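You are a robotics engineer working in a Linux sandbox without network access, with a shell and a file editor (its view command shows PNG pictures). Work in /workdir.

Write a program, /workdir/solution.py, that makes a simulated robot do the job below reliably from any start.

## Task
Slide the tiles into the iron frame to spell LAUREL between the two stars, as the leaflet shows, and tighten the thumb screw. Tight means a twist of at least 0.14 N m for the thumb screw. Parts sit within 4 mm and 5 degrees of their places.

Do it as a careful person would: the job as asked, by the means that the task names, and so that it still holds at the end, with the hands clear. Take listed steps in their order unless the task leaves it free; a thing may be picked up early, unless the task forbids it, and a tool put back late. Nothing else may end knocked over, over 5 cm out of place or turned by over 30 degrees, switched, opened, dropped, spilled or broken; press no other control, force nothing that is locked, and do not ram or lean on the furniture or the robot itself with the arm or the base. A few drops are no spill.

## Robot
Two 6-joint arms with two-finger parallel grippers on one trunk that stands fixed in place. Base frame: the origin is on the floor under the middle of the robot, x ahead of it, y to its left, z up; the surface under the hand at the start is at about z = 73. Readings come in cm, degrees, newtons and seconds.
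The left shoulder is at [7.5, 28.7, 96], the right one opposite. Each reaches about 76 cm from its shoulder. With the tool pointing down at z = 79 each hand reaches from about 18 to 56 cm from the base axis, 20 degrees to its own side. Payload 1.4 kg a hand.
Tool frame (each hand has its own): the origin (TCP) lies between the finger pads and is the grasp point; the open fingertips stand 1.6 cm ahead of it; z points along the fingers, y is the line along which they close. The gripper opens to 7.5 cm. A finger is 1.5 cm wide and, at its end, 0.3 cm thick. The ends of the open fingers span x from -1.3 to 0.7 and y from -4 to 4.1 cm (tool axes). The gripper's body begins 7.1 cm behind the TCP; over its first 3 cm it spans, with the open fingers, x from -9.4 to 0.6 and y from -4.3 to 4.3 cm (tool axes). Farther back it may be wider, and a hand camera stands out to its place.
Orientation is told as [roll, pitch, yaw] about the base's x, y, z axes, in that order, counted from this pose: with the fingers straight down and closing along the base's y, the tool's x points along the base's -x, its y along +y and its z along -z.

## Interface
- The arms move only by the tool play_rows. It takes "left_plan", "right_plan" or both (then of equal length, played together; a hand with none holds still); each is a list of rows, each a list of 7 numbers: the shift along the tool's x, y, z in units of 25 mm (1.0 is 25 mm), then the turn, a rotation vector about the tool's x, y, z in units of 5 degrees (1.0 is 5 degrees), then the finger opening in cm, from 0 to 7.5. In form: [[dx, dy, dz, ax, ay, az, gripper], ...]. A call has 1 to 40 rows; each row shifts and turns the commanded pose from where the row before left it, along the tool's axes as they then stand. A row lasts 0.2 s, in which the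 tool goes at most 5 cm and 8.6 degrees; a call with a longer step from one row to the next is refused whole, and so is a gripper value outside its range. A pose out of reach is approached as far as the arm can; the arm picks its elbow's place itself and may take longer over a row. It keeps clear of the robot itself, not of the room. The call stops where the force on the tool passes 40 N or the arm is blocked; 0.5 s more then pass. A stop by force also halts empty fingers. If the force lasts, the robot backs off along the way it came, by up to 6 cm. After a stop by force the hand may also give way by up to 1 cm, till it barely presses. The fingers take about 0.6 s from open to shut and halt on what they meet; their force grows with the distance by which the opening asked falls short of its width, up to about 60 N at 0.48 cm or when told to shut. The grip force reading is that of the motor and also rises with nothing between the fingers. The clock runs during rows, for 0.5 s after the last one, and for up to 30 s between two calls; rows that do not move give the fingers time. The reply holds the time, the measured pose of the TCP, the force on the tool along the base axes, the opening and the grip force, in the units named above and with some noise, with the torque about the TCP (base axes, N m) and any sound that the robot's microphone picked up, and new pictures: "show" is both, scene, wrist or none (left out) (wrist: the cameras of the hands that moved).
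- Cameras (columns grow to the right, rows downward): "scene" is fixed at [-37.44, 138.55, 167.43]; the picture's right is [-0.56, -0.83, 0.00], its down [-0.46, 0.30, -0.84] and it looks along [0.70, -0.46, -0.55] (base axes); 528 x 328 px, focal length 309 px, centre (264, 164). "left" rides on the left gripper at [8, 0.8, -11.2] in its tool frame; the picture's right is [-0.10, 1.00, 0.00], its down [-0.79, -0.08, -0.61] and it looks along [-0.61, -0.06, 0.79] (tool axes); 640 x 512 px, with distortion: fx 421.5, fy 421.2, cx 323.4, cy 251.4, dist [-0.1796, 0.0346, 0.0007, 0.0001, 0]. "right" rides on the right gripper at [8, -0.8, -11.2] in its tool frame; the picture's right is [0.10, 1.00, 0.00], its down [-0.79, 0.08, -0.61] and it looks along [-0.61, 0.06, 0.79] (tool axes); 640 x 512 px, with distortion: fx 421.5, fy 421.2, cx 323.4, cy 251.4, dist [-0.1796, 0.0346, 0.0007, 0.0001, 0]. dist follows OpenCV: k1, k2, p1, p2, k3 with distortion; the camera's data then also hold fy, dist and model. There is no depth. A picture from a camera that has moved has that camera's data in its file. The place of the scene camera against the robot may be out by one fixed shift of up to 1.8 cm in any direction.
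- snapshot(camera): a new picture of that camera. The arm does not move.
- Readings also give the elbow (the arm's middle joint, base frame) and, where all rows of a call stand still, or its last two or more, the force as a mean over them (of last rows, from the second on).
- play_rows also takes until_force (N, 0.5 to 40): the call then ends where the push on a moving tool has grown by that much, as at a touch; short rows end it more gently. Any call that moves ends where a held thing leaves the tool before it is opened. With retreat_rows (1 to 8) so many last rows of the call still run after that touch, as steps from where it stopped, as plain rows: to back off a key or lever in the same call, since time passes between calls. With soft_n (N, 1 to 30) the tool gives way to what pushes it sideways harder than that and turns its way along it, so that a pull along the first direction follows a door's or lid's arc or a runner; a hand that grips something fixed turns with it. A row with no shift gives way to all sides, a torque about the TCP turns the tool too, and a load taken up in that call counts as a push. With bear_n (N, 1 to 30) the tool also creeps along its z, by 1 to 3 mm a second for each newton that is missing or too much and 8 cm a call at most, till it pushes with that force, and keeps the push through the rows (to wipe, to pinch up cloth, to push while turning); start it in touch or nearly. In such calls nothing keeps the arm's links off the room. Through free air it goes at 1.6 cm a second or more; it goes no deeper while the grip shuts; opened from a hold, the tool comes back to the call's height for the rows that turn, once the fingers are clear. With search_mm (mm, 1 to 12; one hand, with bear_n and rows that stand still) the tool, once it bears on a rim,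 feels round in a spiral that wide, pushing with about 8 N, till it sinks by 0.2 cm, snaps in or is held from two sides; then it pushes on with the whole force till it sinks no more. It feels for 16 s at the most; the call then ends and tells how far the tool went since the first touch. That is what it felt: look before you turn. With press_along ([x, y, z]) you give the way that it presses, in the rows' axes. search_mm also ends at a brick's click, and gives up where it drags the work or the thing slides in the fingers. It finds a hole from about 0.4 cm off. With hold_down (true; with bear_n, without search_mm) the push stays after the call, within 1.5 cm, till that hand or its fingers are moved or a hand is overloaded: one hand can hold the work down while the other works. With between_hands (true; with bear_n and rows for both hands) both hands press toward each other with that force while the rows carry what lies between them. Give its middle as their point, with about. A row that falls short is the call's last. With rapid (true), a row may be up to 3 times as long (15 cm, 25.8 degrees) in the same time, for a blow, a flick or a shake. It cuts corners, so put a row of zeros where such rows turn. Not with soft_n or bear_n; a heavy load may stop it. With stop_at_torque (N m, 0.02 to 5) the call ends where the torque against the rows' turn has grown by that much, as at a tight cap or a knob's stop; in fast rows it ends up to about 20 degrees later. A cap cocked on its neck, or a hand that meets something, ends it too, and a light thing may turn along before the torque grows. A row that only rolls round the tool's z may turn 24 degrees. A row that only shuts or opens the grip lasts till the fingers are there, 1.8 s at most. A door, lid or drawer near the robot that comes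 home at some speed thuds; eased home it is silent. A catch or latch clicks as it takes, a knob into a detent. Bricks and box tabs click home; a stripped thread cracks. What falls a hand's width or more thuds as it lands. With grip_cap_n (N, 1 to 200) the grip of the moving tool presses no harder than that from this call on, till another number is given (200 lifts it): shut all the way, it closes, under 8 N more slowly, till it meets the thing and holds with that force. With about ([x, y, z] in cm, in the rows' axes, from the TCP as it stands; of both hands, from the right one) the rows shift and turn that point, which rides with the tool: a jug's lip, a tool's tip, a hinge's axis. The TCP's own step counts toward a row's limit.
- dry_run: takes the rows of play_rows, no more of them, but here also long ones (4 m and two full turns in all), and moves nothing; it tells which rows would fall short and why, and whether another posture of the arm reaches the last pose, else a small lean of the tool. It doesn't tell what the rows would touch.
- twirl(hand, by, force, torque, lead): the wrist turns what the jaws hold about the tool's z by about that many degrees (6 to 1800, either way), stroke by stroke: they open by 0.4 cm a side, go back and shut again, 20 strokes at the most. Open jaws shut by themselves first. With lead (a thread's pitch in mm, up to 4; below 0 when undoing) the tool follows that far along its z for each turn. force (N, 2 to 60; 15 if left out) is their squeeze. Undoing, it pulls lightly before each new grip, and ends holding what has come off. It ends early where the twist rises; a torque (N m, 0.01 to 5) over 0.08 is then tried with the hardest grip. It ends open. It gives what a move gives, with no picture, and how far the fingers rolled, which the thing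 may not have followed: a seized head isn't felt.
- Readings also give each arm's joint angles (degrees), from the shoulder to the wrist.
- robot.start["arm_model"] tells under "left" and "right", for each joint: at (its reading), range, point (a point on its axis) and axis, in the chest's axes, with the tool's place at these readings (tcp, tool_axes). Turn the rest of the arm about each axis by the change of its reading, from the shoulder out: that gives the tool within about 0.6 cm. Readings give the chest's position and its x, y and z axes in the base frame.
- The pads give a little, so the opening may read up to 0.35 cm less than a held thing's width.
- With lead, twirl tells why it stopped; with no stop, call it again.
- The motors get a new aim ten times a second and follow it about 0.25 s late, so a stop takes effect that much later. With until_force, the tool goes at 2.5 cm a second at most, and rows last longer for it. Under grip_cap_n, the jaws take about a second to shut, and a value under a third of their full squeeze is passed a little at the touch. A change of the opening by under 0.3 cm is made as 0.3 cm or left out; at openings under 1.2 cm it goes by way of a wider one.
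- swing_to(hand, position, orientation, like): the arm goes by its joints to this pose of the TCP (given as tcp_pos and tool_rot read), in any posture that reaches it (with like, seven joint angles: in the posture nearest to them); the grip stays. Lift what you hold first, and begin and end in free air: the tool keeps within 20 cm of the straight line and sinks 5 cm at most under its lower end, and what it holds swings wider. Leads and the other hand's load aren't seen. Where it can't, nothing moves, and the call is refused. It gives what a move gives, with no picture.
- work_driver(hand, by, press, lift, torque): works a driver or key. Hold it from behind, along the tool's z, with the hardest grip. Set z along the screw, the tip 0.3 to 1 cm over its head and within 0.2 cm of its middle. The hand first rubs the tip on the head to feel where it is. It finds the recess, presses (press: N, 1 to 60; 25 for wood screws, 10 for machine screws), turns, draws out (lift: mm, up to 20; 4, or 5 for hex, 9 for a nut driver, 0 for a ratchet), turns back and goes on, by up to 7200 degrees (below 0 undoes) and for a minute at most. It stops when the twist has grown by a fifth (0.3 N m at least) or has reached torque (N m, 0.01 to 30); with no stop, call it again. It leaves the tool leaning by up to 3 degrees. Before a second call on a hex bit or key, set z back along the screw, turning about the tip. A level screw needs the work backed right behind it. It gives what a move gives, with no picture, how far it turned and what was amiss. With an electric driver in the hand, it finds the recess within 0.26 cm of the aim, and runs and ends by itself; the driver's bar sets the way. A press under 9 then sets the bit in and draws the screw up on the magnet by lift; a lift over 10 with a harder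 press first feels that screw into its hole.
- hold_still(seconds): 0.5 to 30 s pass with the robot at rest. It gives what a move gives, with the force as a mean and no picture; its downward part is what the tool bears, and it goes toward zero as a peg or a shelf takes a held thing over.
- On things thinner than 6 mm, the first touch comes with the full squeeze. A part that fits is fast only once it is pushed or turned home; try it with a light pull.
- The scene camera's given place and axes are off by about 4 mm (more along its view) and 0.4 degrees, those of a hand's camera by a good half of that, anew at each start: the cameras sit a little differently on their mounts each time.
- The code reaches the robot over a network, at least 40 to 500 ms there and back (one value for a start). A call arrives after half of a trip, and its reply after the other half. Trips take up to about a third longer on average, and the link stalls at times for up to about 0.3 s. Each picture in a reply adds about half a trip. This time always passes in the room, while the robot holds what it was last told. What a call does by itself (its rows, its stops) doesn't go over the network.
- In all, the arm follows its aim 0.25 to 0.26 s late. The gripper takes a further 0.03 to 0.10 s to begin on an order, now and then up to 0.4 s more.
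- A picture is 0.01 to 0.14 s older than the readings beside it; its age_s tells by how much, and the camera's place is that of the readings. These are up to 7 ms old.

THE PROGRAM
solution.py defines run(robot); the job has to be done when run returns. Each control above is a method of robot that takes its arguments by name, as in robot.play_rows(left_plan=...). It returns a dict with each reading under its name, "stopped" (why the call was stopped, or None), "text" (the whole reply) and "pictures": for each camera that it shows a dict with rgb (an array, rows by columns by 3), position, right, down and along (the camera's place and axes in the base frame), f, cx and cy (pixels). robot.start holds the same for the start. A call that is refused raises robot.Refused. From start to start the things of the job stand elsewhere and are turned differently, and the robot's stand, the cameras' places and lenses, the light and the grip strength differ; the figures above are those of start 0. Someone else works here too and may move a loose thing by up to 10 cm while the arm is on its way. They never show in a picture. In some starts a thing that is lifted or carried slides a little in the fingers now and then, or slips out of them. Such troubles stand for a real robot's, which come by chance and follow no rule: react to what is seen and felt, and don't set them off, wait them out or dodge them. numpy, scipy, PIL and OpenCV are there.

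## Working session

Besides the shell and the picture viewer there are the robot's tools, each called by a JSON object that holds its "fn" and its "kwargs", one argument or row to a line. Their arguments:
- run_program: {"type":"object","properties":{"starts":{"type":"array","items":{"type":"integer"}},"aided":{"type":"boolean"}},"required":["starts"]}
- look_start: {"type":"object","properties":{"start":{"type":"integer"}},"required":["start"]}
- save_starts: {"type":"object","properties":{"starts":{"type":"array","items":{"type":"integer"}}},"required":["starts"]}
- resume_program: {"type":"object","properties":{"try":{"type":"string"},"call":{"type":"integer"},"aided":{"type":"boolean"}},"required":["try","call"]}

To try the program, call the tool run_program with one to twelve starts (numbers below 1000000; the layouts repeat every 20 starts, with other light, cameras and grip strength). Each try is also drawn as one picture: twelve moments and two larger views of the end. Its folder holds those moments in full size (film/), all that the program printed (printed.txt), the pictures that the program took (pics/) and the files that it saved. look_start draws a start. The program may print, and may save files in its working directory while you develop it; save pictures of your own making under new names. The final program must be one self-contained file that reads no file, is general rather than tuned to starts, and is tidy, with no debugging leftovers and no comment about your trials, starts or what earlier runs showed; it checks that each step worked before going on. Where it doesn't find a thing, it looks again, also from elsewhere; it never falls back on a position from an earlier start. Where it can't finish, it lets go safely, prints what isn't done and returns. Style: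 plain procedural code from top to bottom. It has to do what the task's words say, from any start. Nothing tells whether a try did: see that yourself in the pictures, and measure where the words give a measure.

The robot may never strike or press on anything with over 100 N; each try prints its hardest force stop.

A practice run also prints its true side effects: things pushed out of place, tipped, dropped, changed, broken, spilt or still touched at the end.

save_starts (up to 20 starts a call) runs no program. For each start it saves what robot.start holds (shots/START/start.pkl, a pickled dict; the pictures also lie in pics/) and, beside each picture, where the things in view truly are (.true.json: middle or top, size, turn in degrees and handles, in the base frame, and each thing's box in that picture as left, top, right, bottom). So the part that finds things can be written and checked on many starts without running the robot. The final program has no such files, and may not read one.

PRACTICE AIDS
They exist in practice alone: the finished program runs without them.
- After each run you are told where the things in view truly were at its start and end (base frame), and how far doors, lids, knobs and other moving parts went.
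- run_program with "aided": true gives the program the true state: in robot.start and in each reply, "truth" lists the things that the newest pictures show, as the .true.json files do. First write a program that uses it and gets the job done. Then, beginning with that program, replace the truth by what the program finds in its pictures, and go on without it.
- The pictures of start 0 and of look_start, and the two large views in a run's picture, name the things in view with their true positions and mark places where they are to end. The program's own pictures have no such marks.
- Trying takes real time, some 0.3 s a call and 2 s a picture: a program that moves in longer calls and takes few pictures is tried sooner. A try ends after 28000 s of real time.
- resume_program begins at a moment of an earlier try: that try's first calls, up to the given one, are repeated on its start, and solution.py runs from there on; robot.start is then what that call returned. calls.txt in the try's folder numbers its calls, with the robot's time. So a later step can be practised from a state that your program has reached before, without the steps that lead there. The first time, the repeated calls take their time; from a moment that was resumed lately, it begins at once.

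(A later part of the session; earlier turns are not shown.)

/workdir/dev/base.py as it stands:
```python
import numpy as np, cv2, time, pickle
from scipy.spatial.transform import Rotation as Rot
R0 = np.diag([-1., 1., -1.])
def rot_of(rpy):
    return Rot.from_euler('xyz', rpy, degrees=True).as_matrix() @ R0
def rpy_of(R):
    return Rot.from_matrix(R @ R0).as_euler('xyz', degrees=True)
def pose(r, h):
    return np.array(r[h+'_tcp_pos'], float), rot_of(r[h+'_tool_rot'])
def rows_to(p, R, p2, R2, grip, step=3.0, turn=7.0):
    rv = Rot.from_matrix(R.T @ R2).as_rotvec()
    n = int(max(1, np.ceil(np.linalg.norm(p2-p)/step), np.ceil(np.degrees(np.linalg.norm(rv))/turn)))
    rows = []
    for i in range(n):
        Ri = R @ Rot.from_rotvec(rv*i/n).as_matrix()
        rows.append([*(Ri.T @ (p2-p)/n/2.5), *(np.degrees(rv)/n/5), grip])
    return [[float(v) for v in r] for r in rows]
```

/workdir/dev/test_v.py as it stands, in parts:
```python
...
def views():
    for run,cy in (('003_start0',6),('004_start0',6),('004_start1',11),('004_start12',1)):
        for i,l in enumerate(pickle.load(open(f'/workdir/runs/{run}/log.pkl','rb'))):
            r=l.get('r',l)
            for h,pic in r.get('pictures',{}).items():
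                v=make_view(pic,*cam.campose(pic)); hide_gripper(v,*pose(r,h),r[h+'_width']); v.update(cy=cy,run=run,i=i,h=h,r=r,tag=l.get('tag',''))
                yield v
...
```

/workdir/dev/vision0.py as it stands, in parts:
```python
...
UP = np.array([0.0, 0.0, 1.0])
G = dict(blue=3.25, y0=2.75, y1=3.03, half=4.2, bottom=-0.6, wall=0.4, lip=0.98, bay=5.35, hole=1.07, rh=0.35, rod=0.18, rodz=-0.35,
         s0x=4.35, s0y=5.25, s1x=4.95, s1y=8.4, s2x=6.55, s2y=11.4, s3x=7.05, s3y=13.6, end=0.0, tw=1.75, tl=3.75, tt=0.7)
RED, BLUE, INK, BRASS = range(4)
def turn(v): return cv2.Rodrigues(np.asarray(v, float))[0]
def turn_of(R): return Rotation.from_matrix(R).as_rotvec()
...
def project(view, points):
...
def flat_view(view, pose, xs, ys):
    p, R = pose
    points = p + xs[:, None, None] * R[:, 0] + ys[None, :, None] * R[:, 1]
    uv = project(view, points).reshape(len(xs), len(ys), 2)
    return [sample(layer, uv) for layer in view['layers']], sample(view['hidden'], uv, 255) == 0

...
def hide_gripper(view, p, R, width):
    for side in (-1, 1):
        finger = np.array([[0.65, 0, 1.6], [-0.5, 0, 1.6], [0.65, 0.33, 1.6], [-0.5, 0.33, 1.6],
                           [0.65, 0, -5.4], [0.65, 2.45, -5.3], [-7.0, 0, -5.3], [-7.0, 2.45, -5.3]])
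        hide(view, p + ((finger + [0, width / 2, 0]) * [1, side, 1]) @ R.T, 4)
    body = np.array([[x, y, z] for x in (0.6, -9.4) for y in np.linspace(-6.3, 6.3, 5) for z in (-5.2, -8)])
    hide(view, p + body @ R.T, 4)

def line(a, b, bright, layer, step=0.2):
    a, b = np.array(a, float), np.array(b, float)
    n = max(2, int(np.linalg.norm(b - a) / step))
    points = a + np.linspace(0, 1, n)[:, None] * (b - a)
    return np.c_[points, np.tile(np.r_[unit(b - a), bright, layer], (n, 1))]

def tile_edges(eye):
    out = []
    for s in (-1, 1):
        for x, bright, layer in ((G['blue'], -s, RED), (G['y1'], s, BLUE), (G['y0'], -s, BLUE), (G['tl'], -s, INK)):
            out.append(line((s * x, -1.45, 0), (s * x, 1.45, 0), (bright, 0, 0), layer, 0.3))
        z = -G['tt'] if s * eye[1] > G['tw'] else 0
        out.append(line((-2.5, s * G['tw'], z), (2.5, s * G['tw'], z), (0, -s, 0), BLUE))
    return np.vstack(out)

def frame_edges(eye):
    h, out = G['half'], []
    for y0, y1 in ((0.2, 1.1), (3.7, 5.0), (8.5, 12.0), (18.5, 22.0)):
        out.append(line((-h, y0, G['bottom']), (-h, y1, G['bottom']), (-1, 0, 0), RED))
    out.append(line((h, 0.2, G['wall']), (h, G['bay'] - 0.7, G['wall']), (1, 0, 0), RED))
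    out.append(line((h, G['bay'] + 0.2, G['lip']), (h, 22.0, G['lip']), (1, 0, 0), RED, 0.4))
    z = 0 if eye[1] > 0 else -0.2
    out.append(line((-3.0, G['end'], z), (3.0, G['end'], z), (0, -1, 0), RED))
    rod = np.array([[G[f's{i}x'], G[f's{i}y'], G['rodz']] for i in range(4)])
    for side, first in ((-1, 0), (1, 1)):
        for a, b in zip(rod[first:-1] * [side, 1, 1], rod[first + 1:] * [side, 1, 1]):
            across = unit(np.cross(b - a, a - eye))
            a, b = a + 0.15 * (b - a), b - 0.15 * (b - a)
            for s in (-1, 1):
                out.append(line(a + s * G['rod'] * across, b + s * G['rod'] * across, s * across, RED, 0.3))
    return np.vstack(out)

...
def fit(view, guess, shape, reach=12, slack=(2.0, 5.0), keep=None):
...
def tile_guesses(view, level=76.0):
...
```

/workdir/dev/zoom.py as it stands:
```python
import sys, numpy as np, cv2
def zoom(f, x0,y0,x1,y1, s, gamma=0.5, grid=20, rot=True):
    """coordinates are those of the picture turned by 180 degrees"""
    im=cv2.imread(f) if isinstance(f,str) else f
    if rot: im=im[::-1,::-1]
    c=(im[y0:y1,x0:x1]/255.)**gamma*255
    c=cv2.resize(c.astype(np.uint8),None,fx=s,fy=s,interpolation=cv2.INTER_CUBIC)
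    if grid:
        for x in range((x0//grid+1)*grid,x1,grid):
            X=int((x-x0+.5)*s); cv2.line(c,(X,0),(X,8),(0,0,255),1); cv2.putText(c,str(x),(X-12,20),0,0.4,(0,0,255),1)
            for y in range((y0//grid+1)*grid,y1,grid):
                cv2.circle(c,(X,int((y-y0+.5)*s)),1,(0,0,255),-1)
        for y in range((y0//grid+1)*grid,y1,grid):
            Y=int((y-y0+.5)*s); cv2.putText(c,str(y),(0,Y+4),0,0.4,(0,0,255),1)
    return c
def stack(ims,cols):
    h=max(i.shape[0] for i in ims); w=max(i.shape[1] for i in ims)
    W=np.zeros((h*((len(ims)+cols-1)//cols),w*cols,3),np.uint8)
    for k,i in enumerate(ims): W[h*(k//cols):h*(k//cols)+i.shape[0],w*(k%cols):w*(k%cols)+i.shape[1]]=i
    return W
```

View /tmp/a.png

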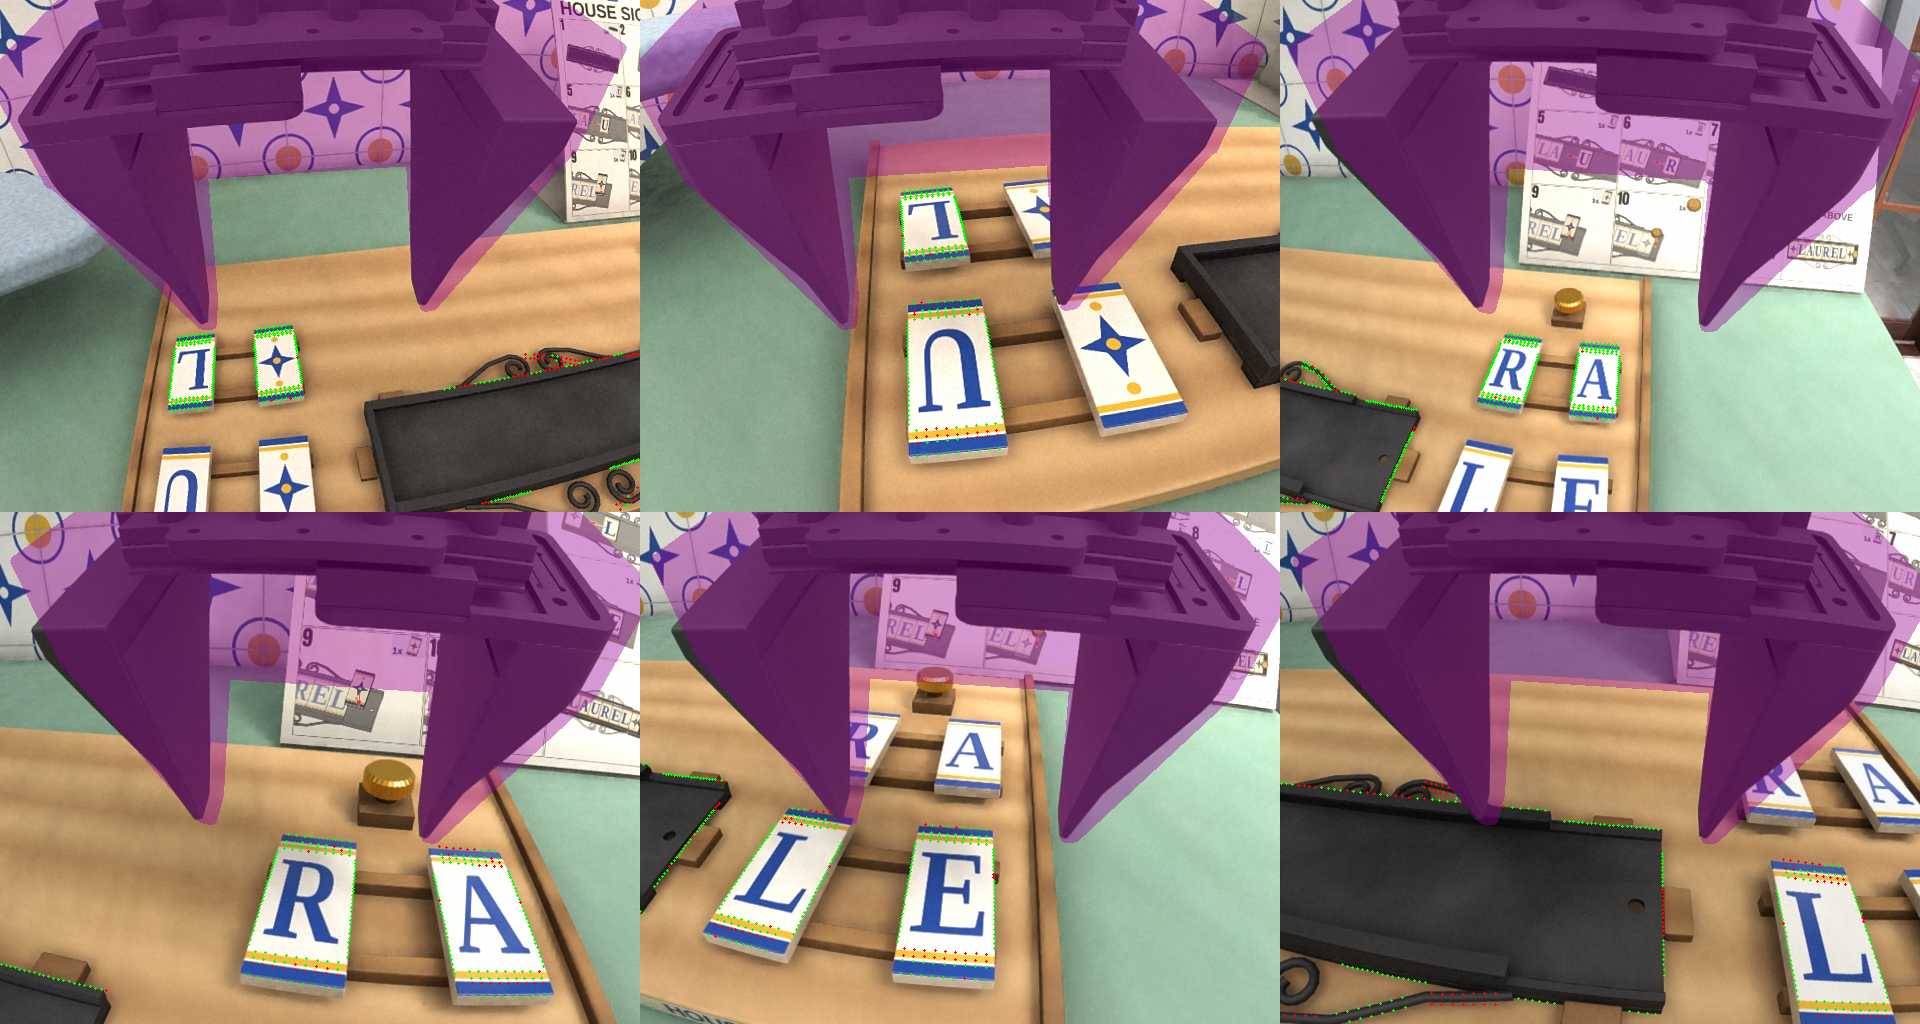

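```bash
cd /workdir; python3 - <<'EOF'
s=open('dev/vision0.py').read()
s=s.replace("for z in (-5.2, -8)])","for z in (-7.1, -9)])")
s=s.replace("n = max(2, int(np.linalg.norm(b - a) / step))","n = max(2, int(np.linalg.norm(b - a) / step + 0.37))")
open('dev/vision0.py','w').write(s)
EOF
cat > dev/refine.py <<'EOF'
from test_v import *
V=list(views())
def joint(shape,names,starts,iters=6):
    for it in range(iters):
        H=np.eye(len(names))*30.; b=np.zeros(len(names)); rs=[]; sh=[]
        for e in starts:
            v=e['v']; k={}; f=fit(v,e['pose'],shape,4,keep=k)
            if not f or f['share']<0.45 or f['count']<60: continue
            e['pose']=p,R=f['pose']; eye=R.T@(v['p']-p); E=shape(eye)
            if len(E)!=len(k['seen']): continue
            def px(p,R,E): return (project(v,p+E[k['seen'],:3]@R.T)*k['normal']).sum(1)
            u0=px(p,R,E); miss=(k['target']*k['normal']).sum(1)-u0
            Jp=np.array([(px(p+1e-4*a,R,E)-u0)/1e-4 for a in np.eye(3)]+[(px(p,turn(1e-4*a)@R,E)-u0)/1e-4 for a in np.eye(3)]).T
            Jg=[]
            for n in names:
                G[n]+=1e-5; E2=shape(eye); G[n]-=1e-5; Jg.append((px(p,R,E2)-u0)/1e-5 if len(E2)==len(E) else 0*u0)
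            Jg=np.array(Jg).T; w=(np.abs(miss)>1e-9)*(np.abs(miss)<3.5)/(1+(miss/(1.5 if it<3 else 0.7))**2)
            A=np.linalg.inv(Jp.T@(w[:,None]*Jp)+1e-3*np.eye(6)); B=Jg.T@(w[:,None]*Jp)
            H+=Jg.T@(w[:,None]*Jg)-B@A@B.T; b+=Jg.T@(w*miss)-B@A@(Jp.T@(w*miss)); rs.append(f['rms']); sh.append(f['share'])
        d=np.linalg.solve(H,b)
        for n,x in zip(names,d): G[n]+=x
        print(len(rs),round(np.mean(rs),3),round(np.mean(sh),3),{n:round(float(G[n]),3) for n in names})
    print('sd',np.sqrt(np.diag(np.linalg.inv(H))).round(3).tolist())
G.update(tt=0.55)
joint(tile_edges,['blue','y0','y1','tl','tt'],[dict(v=v,pose=g) for v in V for g in tile_guesses(v) if np.linalg.norm(g[0]-v['p'])<22])
S=[]
for v in V:
    f=fit(v,(np.array([46.9,v['cy']-15.2,75.1]),np.eye(3)),frame_edges,40)
    if f and f['share']>.5 and v['h']=='right': S.append(dict(v=v,pose=f['pose']))
joint(frame_edges,['bottom','wall','lip','rod','rodz','s0x','s1x','s2x','s3x'],S,8)
EOF
python3 dev/refine.py
```

```text
54 0.495 0.774 {'blue': 3.282, 'y0': 2.855, 'y1': 3.145, 'tl': 3.803, 'tt': 0.127}
54 0.225 0.969 {'blue': 3.29, 'y0': 2.872, 'y1': 3.163, 'tl': 3.815, 'tt': -0.016}
54 0.198 0.967 {'blue': 3.29, 'y0': 2.873, 'y1': 3.163, 'tl': 3.815, 'tt': -0.044}
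54 0.197 0.968 {'blue': 3.284, 'y0': 2.869, 'y1': 3.158, 'tl': 3.809, 'tt': -0.056}
54 0.197 0.968 {'blue': 3.281, 'y0': 2.866, 'y1': 3.156, 'tl': 3.806, 'tt': -0.063}
54 0.198 0.968 {'blue': 3.281, 'y0': 2.866, 'y1': 3.155, 'tl': 3.805, 'tt': -0.063}
sd [0.015, 0.013, 0.014, 0.017, 0.051]
42 0.395 0.682 {'bottom': -0.85, 'wall': 0.226, 'lip': 0.781, 'rod': 0.188, 'rodz': -0.463, 's0x': 4.329, 's1x': 4.922, 's2x': 6.523, 's3x': 6.975}
42 0.392 0.774 {'bottom': -0.92, 'wall': 0.215, 'lip': 0.755, 'rod': 0.193, 'rodz': -0.456, 's0x': 4.289, 's1x': 4.948, 's2x': 6.546, 's3x': 6.977}
42 0.325 0.783 {'bottom': -0.955, 'wall': 0.225, 'lip': 0.762, 'rod': 0.195, 'rodz': -0.45, 's0x': 4.289, 's1x': 4.968, 's2x': 6.566, 's3x': 6.995}
42 0.334 0.781 {'bottom': -0.956, 'wall': 0.224, 'lip': 0.767, 'rod': 0.195, 'rodz': -0.448, 's0x': 4.294, 's1x': 4.97, 's2x': 6.569, 's3x': 6.998}
42 0.324 0.777 {'bottom': -0.959, 'wall': 0.227, 'lip': 0.772, 'rod': 0.195, 'rodz': -0.445, 's0x': 4.297, 's1x': 4.971, 's2x': 6.572, 's3x': 7.001}
42 0.32 0.778 {'bottom': -0.966, 'wall': 0.223, 'lip': 0.768, 'rod': 0.195, 'rodz': -0.45, 's0x': 4.299, 's1x': 4.972, 's2x': 6.573, 's3x': 7.002}
42 0.329 0.779 {'bottom': -0.963, 'wall': 0.223, 'lip': 0.77, 'rod': 0.195, 'rodz': -0.449, 's0x': 4.299, 's1x': 4.971, 's2x': 6.572, 's3x': 7.002}
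42 0.327 0.778 {'bottom': -0.964, 'wall': 0.222, 'lip': 0.768, 'rod': 0.195, 'rodz': -0.451, 's0x': 4.298, 's1x': 4.97, 's2x': 6.571, 's3x': 7.001}
sd [0.045, 0.049, 0.049, 0.001, 0.048, 0.009, 0.009, 0.011, 0.013]
```

```bash
cd /workdir; python3 - <<'EOF'
s=open('dev/vision0.py').read()
s=s.replace("        z = -G['tt'] if s * eye[1] > G['tw'] else 0\n        out.append(line((-2.5, s * G['tw'], z), (2.5, s * G['tw'], z), (0, -s, 0), BLUE))","        out.append(line((-2.5, s * G['tw'], 0), (2.5, s * G['tw'], 0), (0, -s, 0), BLUE))")
s=s.replace("(G['tl'], -s, INK)","(G['tl'] if s * eye[0] < 3.75 else G['tn'], -s, INK)")
s=s.replace("    rod = np.array([[G","""    if eye[2] > 0.7 * np.hypot(eye[0], eye[1] - G['hole']):
        for a in np.arctan2(eye[1] - G['hole'], eye[0]) + np.radians([-60, -40, -20, 0, 20, 40, 60]):
            u = np.array([np.cos(a), np.sin(a), 0])
            out.append(np.r_[[0, G['hole'], 0] + G['rh'] * u, np.cross(UP, u), -u, RED][None])
    out.append(line((h, G['bay'], G['wall'] + 0.15), (h, G['bay'], G['lip'] - 0.1), (0, -1, 0), RED))
    rod = np.array([[G""")
s=s.replace("blue=3.25, y0=2.75, y1=3.03,","blue=3.25, y0=2.84, y1=3.13, tn=3.78,").replace("bottom=-0.6, wall=0.4, lip=0.98","bottom=-0.8, wall=0.35, lip=0.9").replace("rodz=-0.35","rodz=-0.4").replace("s0x=4.35","s0x=4.3").replace("s3x=7.05","s3x=7.0").replace("rod=0.18","rod=0.195")
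open('dev/vision0.py','w').write(s)
EOF
cat > dev/refine2.py <<'EOF'
from test_v import *
V=[v for v in views() if not(v['tag']=='small' and v['i']%3)]
T=[[56.1,21.5,2],[45.4,-21.5,-3],[56.1,-28.5,1],[45.4,28.5,-2],[56.1,-21.5,-2],[45.4,-28.5,3],[56.1,28.5,1],[45.4,21.5,-1]]
for i,t in enumerate(T): G[f'x{i}'],G[f'v{i}'],G[f'a{i}']=t
G.update(fx=46.9,fy=-15.2,fz=75.2)
def world(o,cy):
    if o<0: return np.array([G['fx'],G['fy']+cy,G['fz']]),np.eye(3)
    return np.array([G[f'x{o}'],G[f'v{o}']+cy,76.0]),turn(UP*np.radians(G[f'a{o}']))
names=['blue','y0','y1','tl','tn','tw','half','bottom','wall','lip','bay','hole','rh','rod','rodz','s0x','s1x','s2x','s3x','s1y','s2y','fx','fy','fz']+[f'{c}{i}' for i in range(8) for c in 'xva']
G0=dict(G); sig=np.array([0.3]*21+[0.03,0.03,0.3]+[0.02,0.02,0.3]*8)
P=[]
for v in V:
    obs=[]
    for g in tile_guesses(v):
        d=[np.linalg.norm(g[0][:2]-world(i,v['cy'])[0][:2]) for i in range(8)]; o=int(np.argmin(d))
        if d[o]>3.4 or (v['run'][:3]=='003' and o in(2,4) and v['i']>6): continue
        R=g[1] if g[1][0,0]>0 else g[1]@turn(UP*np.pi)
        obs.append([o,(g[0],R)])
    f=fit(v,world(-1,v['cy']),frame_edges,40)
    if f and f['share']>.5 and f['count']>50 and v['h']=='right': obs.append([-1,f['pose']])
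    if obs: P.append(dict(v=v,obs=obs,p=v['p'].copy(),R=v['R'].copy()))
for it in range(7):
    H=np.diag(1/sig**2); b=np.array([G0[n]-G[n] for n in names])/sig**2; rr=[]
    for e in P:
        v=e['v']; data=[]
        for ob in e['obs']:
            shape=frame_edges if ob[0]<0 else tile_edges; k={}; f=fit(v,ob[1],shape,4,keep=k)
            if f and f['share']>0.5: ob[1]=p,R=f['pose']; data.append((ob[0],shape,R.T@(v['p']-p),k))
        if not data: continue
        def res(cp,cR):
            w=dict(v,p=cp,R=cR); out=[]
            for o,shape,eye,k in data:
                p,R=world(o,v['cy']); E=shape(eye)
                if len(E)!=len(k['seen']): return None
                out.append(((k['target']-project(w,p+E[k['seen'],:3]@R.T))*k['normal']).sum(1)[(np.abs(k['miss'])<2.5)])
            return np.concatenate(out)
        if res(e['p'],e['R']) is None: continue
        for sub in range(4):
            r=res(e['p'],e['R']); w=1/(1+(r/(8 if sub<2 and it==0 else 2 if it<3 else .7))**2)
            Jp=-np.array([(res(e['p']+1e-4*a,e['R'])-r)/1e-4 for a in np.eye(3)]+[(res(e['p'],turn(1e-4*a)@e['R'])-r)/1e-4 for a in np.eye(3)]).T
            A=np.linalg.inv(Jp.T@(w[:,None]*Jp)+np.diag([1,1,1,100,100,100]))
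            if sub<3: d=A@(Jp.T@(w*r)); e['p']=e['p']+d[:3]; e['R']=turn(d[3:])@e['R']
        Jg=[]
        for n in names:
            G[n]+=1e-5; r2=res(e['p'],e['R']); G[n]-=1e-5; Jg.append(-(r2-r)/1e-5 if r2 is not None else 0*r)
        Jg=np.array(Jg).T; B=Jg.T@(w[:,None]*Jp)
        H+=Jg.T@(w[:,None]*Jg)-B@A@B.T; b+=Jg.T@(w*r)-B@A@(Jp.T@(w*r)); rr.append(np.median(np.abs(r))); e['n']=len(data); e['m']=rr[-1]
    d=np.linalg.solve(H,b)
    for n,x in zip(names,d): G[n]+=x
    print(len(rr),np.mean(rr).round(3))
sd=np.sqrt(np.diag(np.linalg.inv(H)))
print(', '.join(f'{n}={G[n]:.3f}({s:.3f})' for n,s in zip(names[:24],sd)))
print([[round(G[f'{c}{i}'],2) for c in 'xva'] for i in range(8)])
for e in P:
    v=e['v']
    if 'n' in e and v['run'][:3]=='004': print(v['run'],v['i'],v['h'],v['tag'],e['n'],round(e['m'],2),e['p']-v['p'],np.degrees(turn_of(e['R']@v['R'].T)))
EOF
time python3 dev/refine2.py
```

```text
50 0.262
50 0.14
50 0.131
50 0.119
50 0.112
50 0.111
50 0.111
blue=3.230(0.004), y0=2.814(0.004), y1=3.097(0.004), tl=3.711(0.005), tn=3.760(0.005), tw=1.742(0.002), half=4.244(0.009), bottom=-0.653(0.022), wall=0.429(0.018), lip=0.982(0.019), bay=5.392(0.013), hole=1.114(0.008), rh=0.295(0.009), rod=0.191(0.001), rodz=-0.178(0.019), s0x=4.354(0.010), s1x=4.964(0.013), s2x=6.566(0.016), s3x=7.032(0.012), s1y=8.261(0.030), s2y=11.271(0.035), fx=46.902(0.016), fy=-15.205(0.015), fz=75.163(0.018)
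[[np.float64(56.11), np.float64(21.51), np.float64(1.98)], [np.float64(45.4), np.float64(-21.5), np.float64(-3.01)], [np.float64(56.1), np.float64(-28.5), np.float64(0.97)], [np.float64(45.39), np.float64(28.49), np.float64(-1.98)], [np.float64(56.1), np.float64(-21.51), np.float64(-2.07)], [np.float64(45.4), np.float64(-28.49), np.float64(2.98)], [np.float64(56.11), np.float64(28.49), np.float64(1.0)], [np.float64(45.4), np.float64(21.51), np.float64(-1.01)]]
004_start0 0 left Lfing 3 0.11 [ 0.04 -0.07  0.33] [ 2.13  0.61 -1.73]
004_start0 1 left Lsurvey 2 0.09 [-0.15 -0.24  0.26] [ 2.42  0.86 -0.92]
004_start0 2 left Lhover 2 0.09 [ 0.03 -0.43  0.41] [ 2.21  1.28 -1.07]
004_start0 3 left Lhover 2 0.11 [-0.09 -0.25  0.29] [ 2.45  1.04 -0.62]
004_start0 5 right Rsurvey 3 0.13 [-0.08 -0.1   0.14] [-0.87  0.78  1.03]
004_start0 6 right Rhover 2 0.1 [-0.14  0.02  0.16] [-1.03  1.07  1.24]
004_start0 7 right Rhover 2 0.11 [-0.14 -0.02  0.12] [-0.84  0.88  1.32]
004_start0 8 right Rbay 3 0.11 [ 0.03 -0.32  0.11] [-1.19  0.8   1.08]
004_start0 9 right small 2 0.1 [-0.06 -0.09  0.14] [-1.2   0.85  1.32]
004_start0 12 right small 3 0.14 [-0.03 -0.18  0.1 ] [-1.36  0.75  1.18]
004_start0 15 right small 3 0.11 [-0.1  -0.12  0.06] [-1.25  0.85  1.33]
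004_start0 51 left side 2 0.12 [0.09 0.24 0.34] [ 3.43 -1.08 -0.04]
004_start0 53 left side 2 0.15 [-0.04 -0.1   0.56] [ 3.78 -1.03 -0.24]
004_start1 0 left Lfing 1 0.12 [-0.04  0.26  0.01] [ 0.51  0.39 -2.01]
004_start1 1 left Lsurvey 2 0.1 [-0.15 -0.03  0.16] [ 1.21  0.99 -1.39]
004_start1 2 left Lhover 2 0.11 [ 0.1  -0.28  0.31] [ 0.63  1.49 -1.51]
004_start1 3 left Lhover 2 0.1 [-0.03 -0.07  0.21] [ 1.01  1.42 -1.23]
004_start1 5 right Rsurvey 3 0.16 [-0.18 -0.05 -0.32] [-0.38 -2.2   0.24]
004_start1 6 right Rhover 2 0.12 [-0.06 -0.07 -0.29] [-0.34 -1.88  0.2 ]
004_start1 7 right Rhover 2 0.08 [-0.12  0.02 -0.29] [-0.41 -2.01  0.51]
004_start1 8 right Rbay 2 0.1 [-0.08 -0.01 -0.38] [ 0.   -1.92  0.25]
004_start1 9 right small 2 0.1 [-0.22  0.18 -0.38] [-0.05 -1.92  0.52]
004_start1 12 right small 2 0.1 [-0.21  0.17 -0.4 ] [-0.01 -1.91  0.48]
004_start1 15 right small 2 0.09 [-0.25  0.17 -0.43] [-0.08 -1.84  0.47]
004_start12 1 left Lsurvey 2 0.17 [-0.18  0.01 -0.35] [ 1.11 -2.5  -0.9 ]
004_start12 2 left Lhover 2 0.13 [-0.03  0.07 -0.24] [ 0.94 -2.4  -0.97]
004_start12 3 left Lhover 2 0.09 [ 0.    0.03 -0.16] [ 0.91 -2.24 -0.88]
004_start12 5 right Rsurvey 3 0.14 [ 0.15 -0.48 -0.18] [-1.03  0.8   1.97]
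004_start12 6 right Rhover 2 0.09 [ 0.18 -0.35 -0.19] [-1.14  1.04  2.13]
004_start12 7 right Rhover 1 0.11 [ 0.11 -0.36 -0.27] [-0.55  0.83  2.32]
004_start12 8 right Rbay 2 0.11 [ 0.27 -0.64 -0.19] [-1.14  0.98  2.04]
004_start12 9 right small 2 0.07 [ 0.18 -0.45 -0.18] [-1.27  0.93  2.23]
004_start12 12 right small 1 0.33 [ 0.02 -1.63 -0.54] [ 2.5  -0.14  3.76]
004_start12 15 right small 2 0.08 [ 0.18 -0.49 -0.23] [-1.28  1.    2.19]
real	0m45.813s
user	1m16.831s
sys	0m0.936s
```

```bash
cd /workdir; cat > /tmp/t.py <<'EOF'
import sys; sys.path.insert(0,'/workdir/dev')
from test_v import *
from zoom import *
G.update(blue=3.23,y0=2.814,y1=3.097,tl=3.711,tn=3.76,tw=1.742)
T={'*':[(56.1,21.5,0),(45.4,21.5,0)],'L':[(45.4,-21.5,0),(56.1,28.5,1)],'A':[(56.1,-28.5,0)],'U':[(45.4,28.5,1)],'R':[(56.1,-21.5,0)],'E':[(45.4,-28.5,0)]}
acc={k:[] for k in T}
for v in views():
    if v['run'][:3]!='004' or v['tag'] in('small','side'): continue
    for g in tile_guesses(v):
        f=fit(v,g,tile_edges,4)
        if not f or f['share']<.9: continue
        p,R=f['pose']
        for k,ps in T.items():
            for x,y,flip in ps:
                if np.hypot(p[0]-x,p[1]-y-v['cy'])<2.5:
                    if (R[0,0]<0)!=bool(flip): R=R@turn(UP*np.pi)
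                    L,seen=flat_view(v,(p,R),np.linspace(2.25-.03,-2.25+.03,75),np.linspace(1.5-.025,-1.5+.025,60))
                    if seen.all(): acc[k].append(L[INK]>30)
rows=['']*15
for k in '*LAURE':
    m=cv2.resize(np.mean(acc[k],0),(12,15),interpolation=cv2.INTER_AREA); print(k,len(acc[k]))
    for i in range(15): rows[i]+=''.join('#' if a>0.62 else '+' if a>0.28 else '.' for a in m[i])+' '
print('\n'.join(rows))
d='/workdir/runs/003_start0/pics/'
cv2.imwrite('/tmp/a.png',stack([zoom(d+'010_right.png',280,210,400,330,5,0.8,10),zoom(d+'009_right.png',210,320,330,450,5,0.8,10),zoom(d+'008_right.png',210,340,330,450,5,0.8,10)],3))
EOF
python3 /tmp/t.py
```

```text
* 9
L 13
A 8
U 4
R 6
E 3
............ ............ ............ ............ ............ ............ 
............ .+###+...... .....##..... .####...+##. .+######.... .+########+. 
............ ..###....... ....+##+.... ..##.....#.. ..##...##... ..###.....+. 
.....++..... ..###....... ....++##.... ..##.....#.. ..##...##+.. ..###.....+. 
.....##..... ..###....... ....+.##.... ..##.....#.. ..##...+#+.. ..###....... 
....+##+.... ..###....... ......##+... ..##.....#.. ..##...##+.. ..###...+... 
...+#+.#+... ..###....... ...+..+#+... ..##.....#.. ..##...##... ..###...#... 
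.###+..+###. ..###....... ...+...##... ..##.....#.. ..##++##+... ..#######... 
...+#++#+... ..###....... ...#..+##... ..##.....#.. ..##+###.... ..###...#... 
....+##+.... ..###....... ..+#+++##+.. ..##.....#.. ..##..##.... ..###....... 
.....##..... ..###....... ..#....+##.. ..##.....#.. ..##..+##... ..###....... 
.....+#..... ..###.....+. ..+.....##.. ..##+....#.. ..##...##... ..###.....+. 
............ ..###.....#. .++.....##+. ..+##+..#+.. ..##...+##.. ..###.....#. 
............ .+###++++##. .##....+###. ...+####+... .####...###. .##########. 
............ ............ ............ ............ ............ ............ 
```

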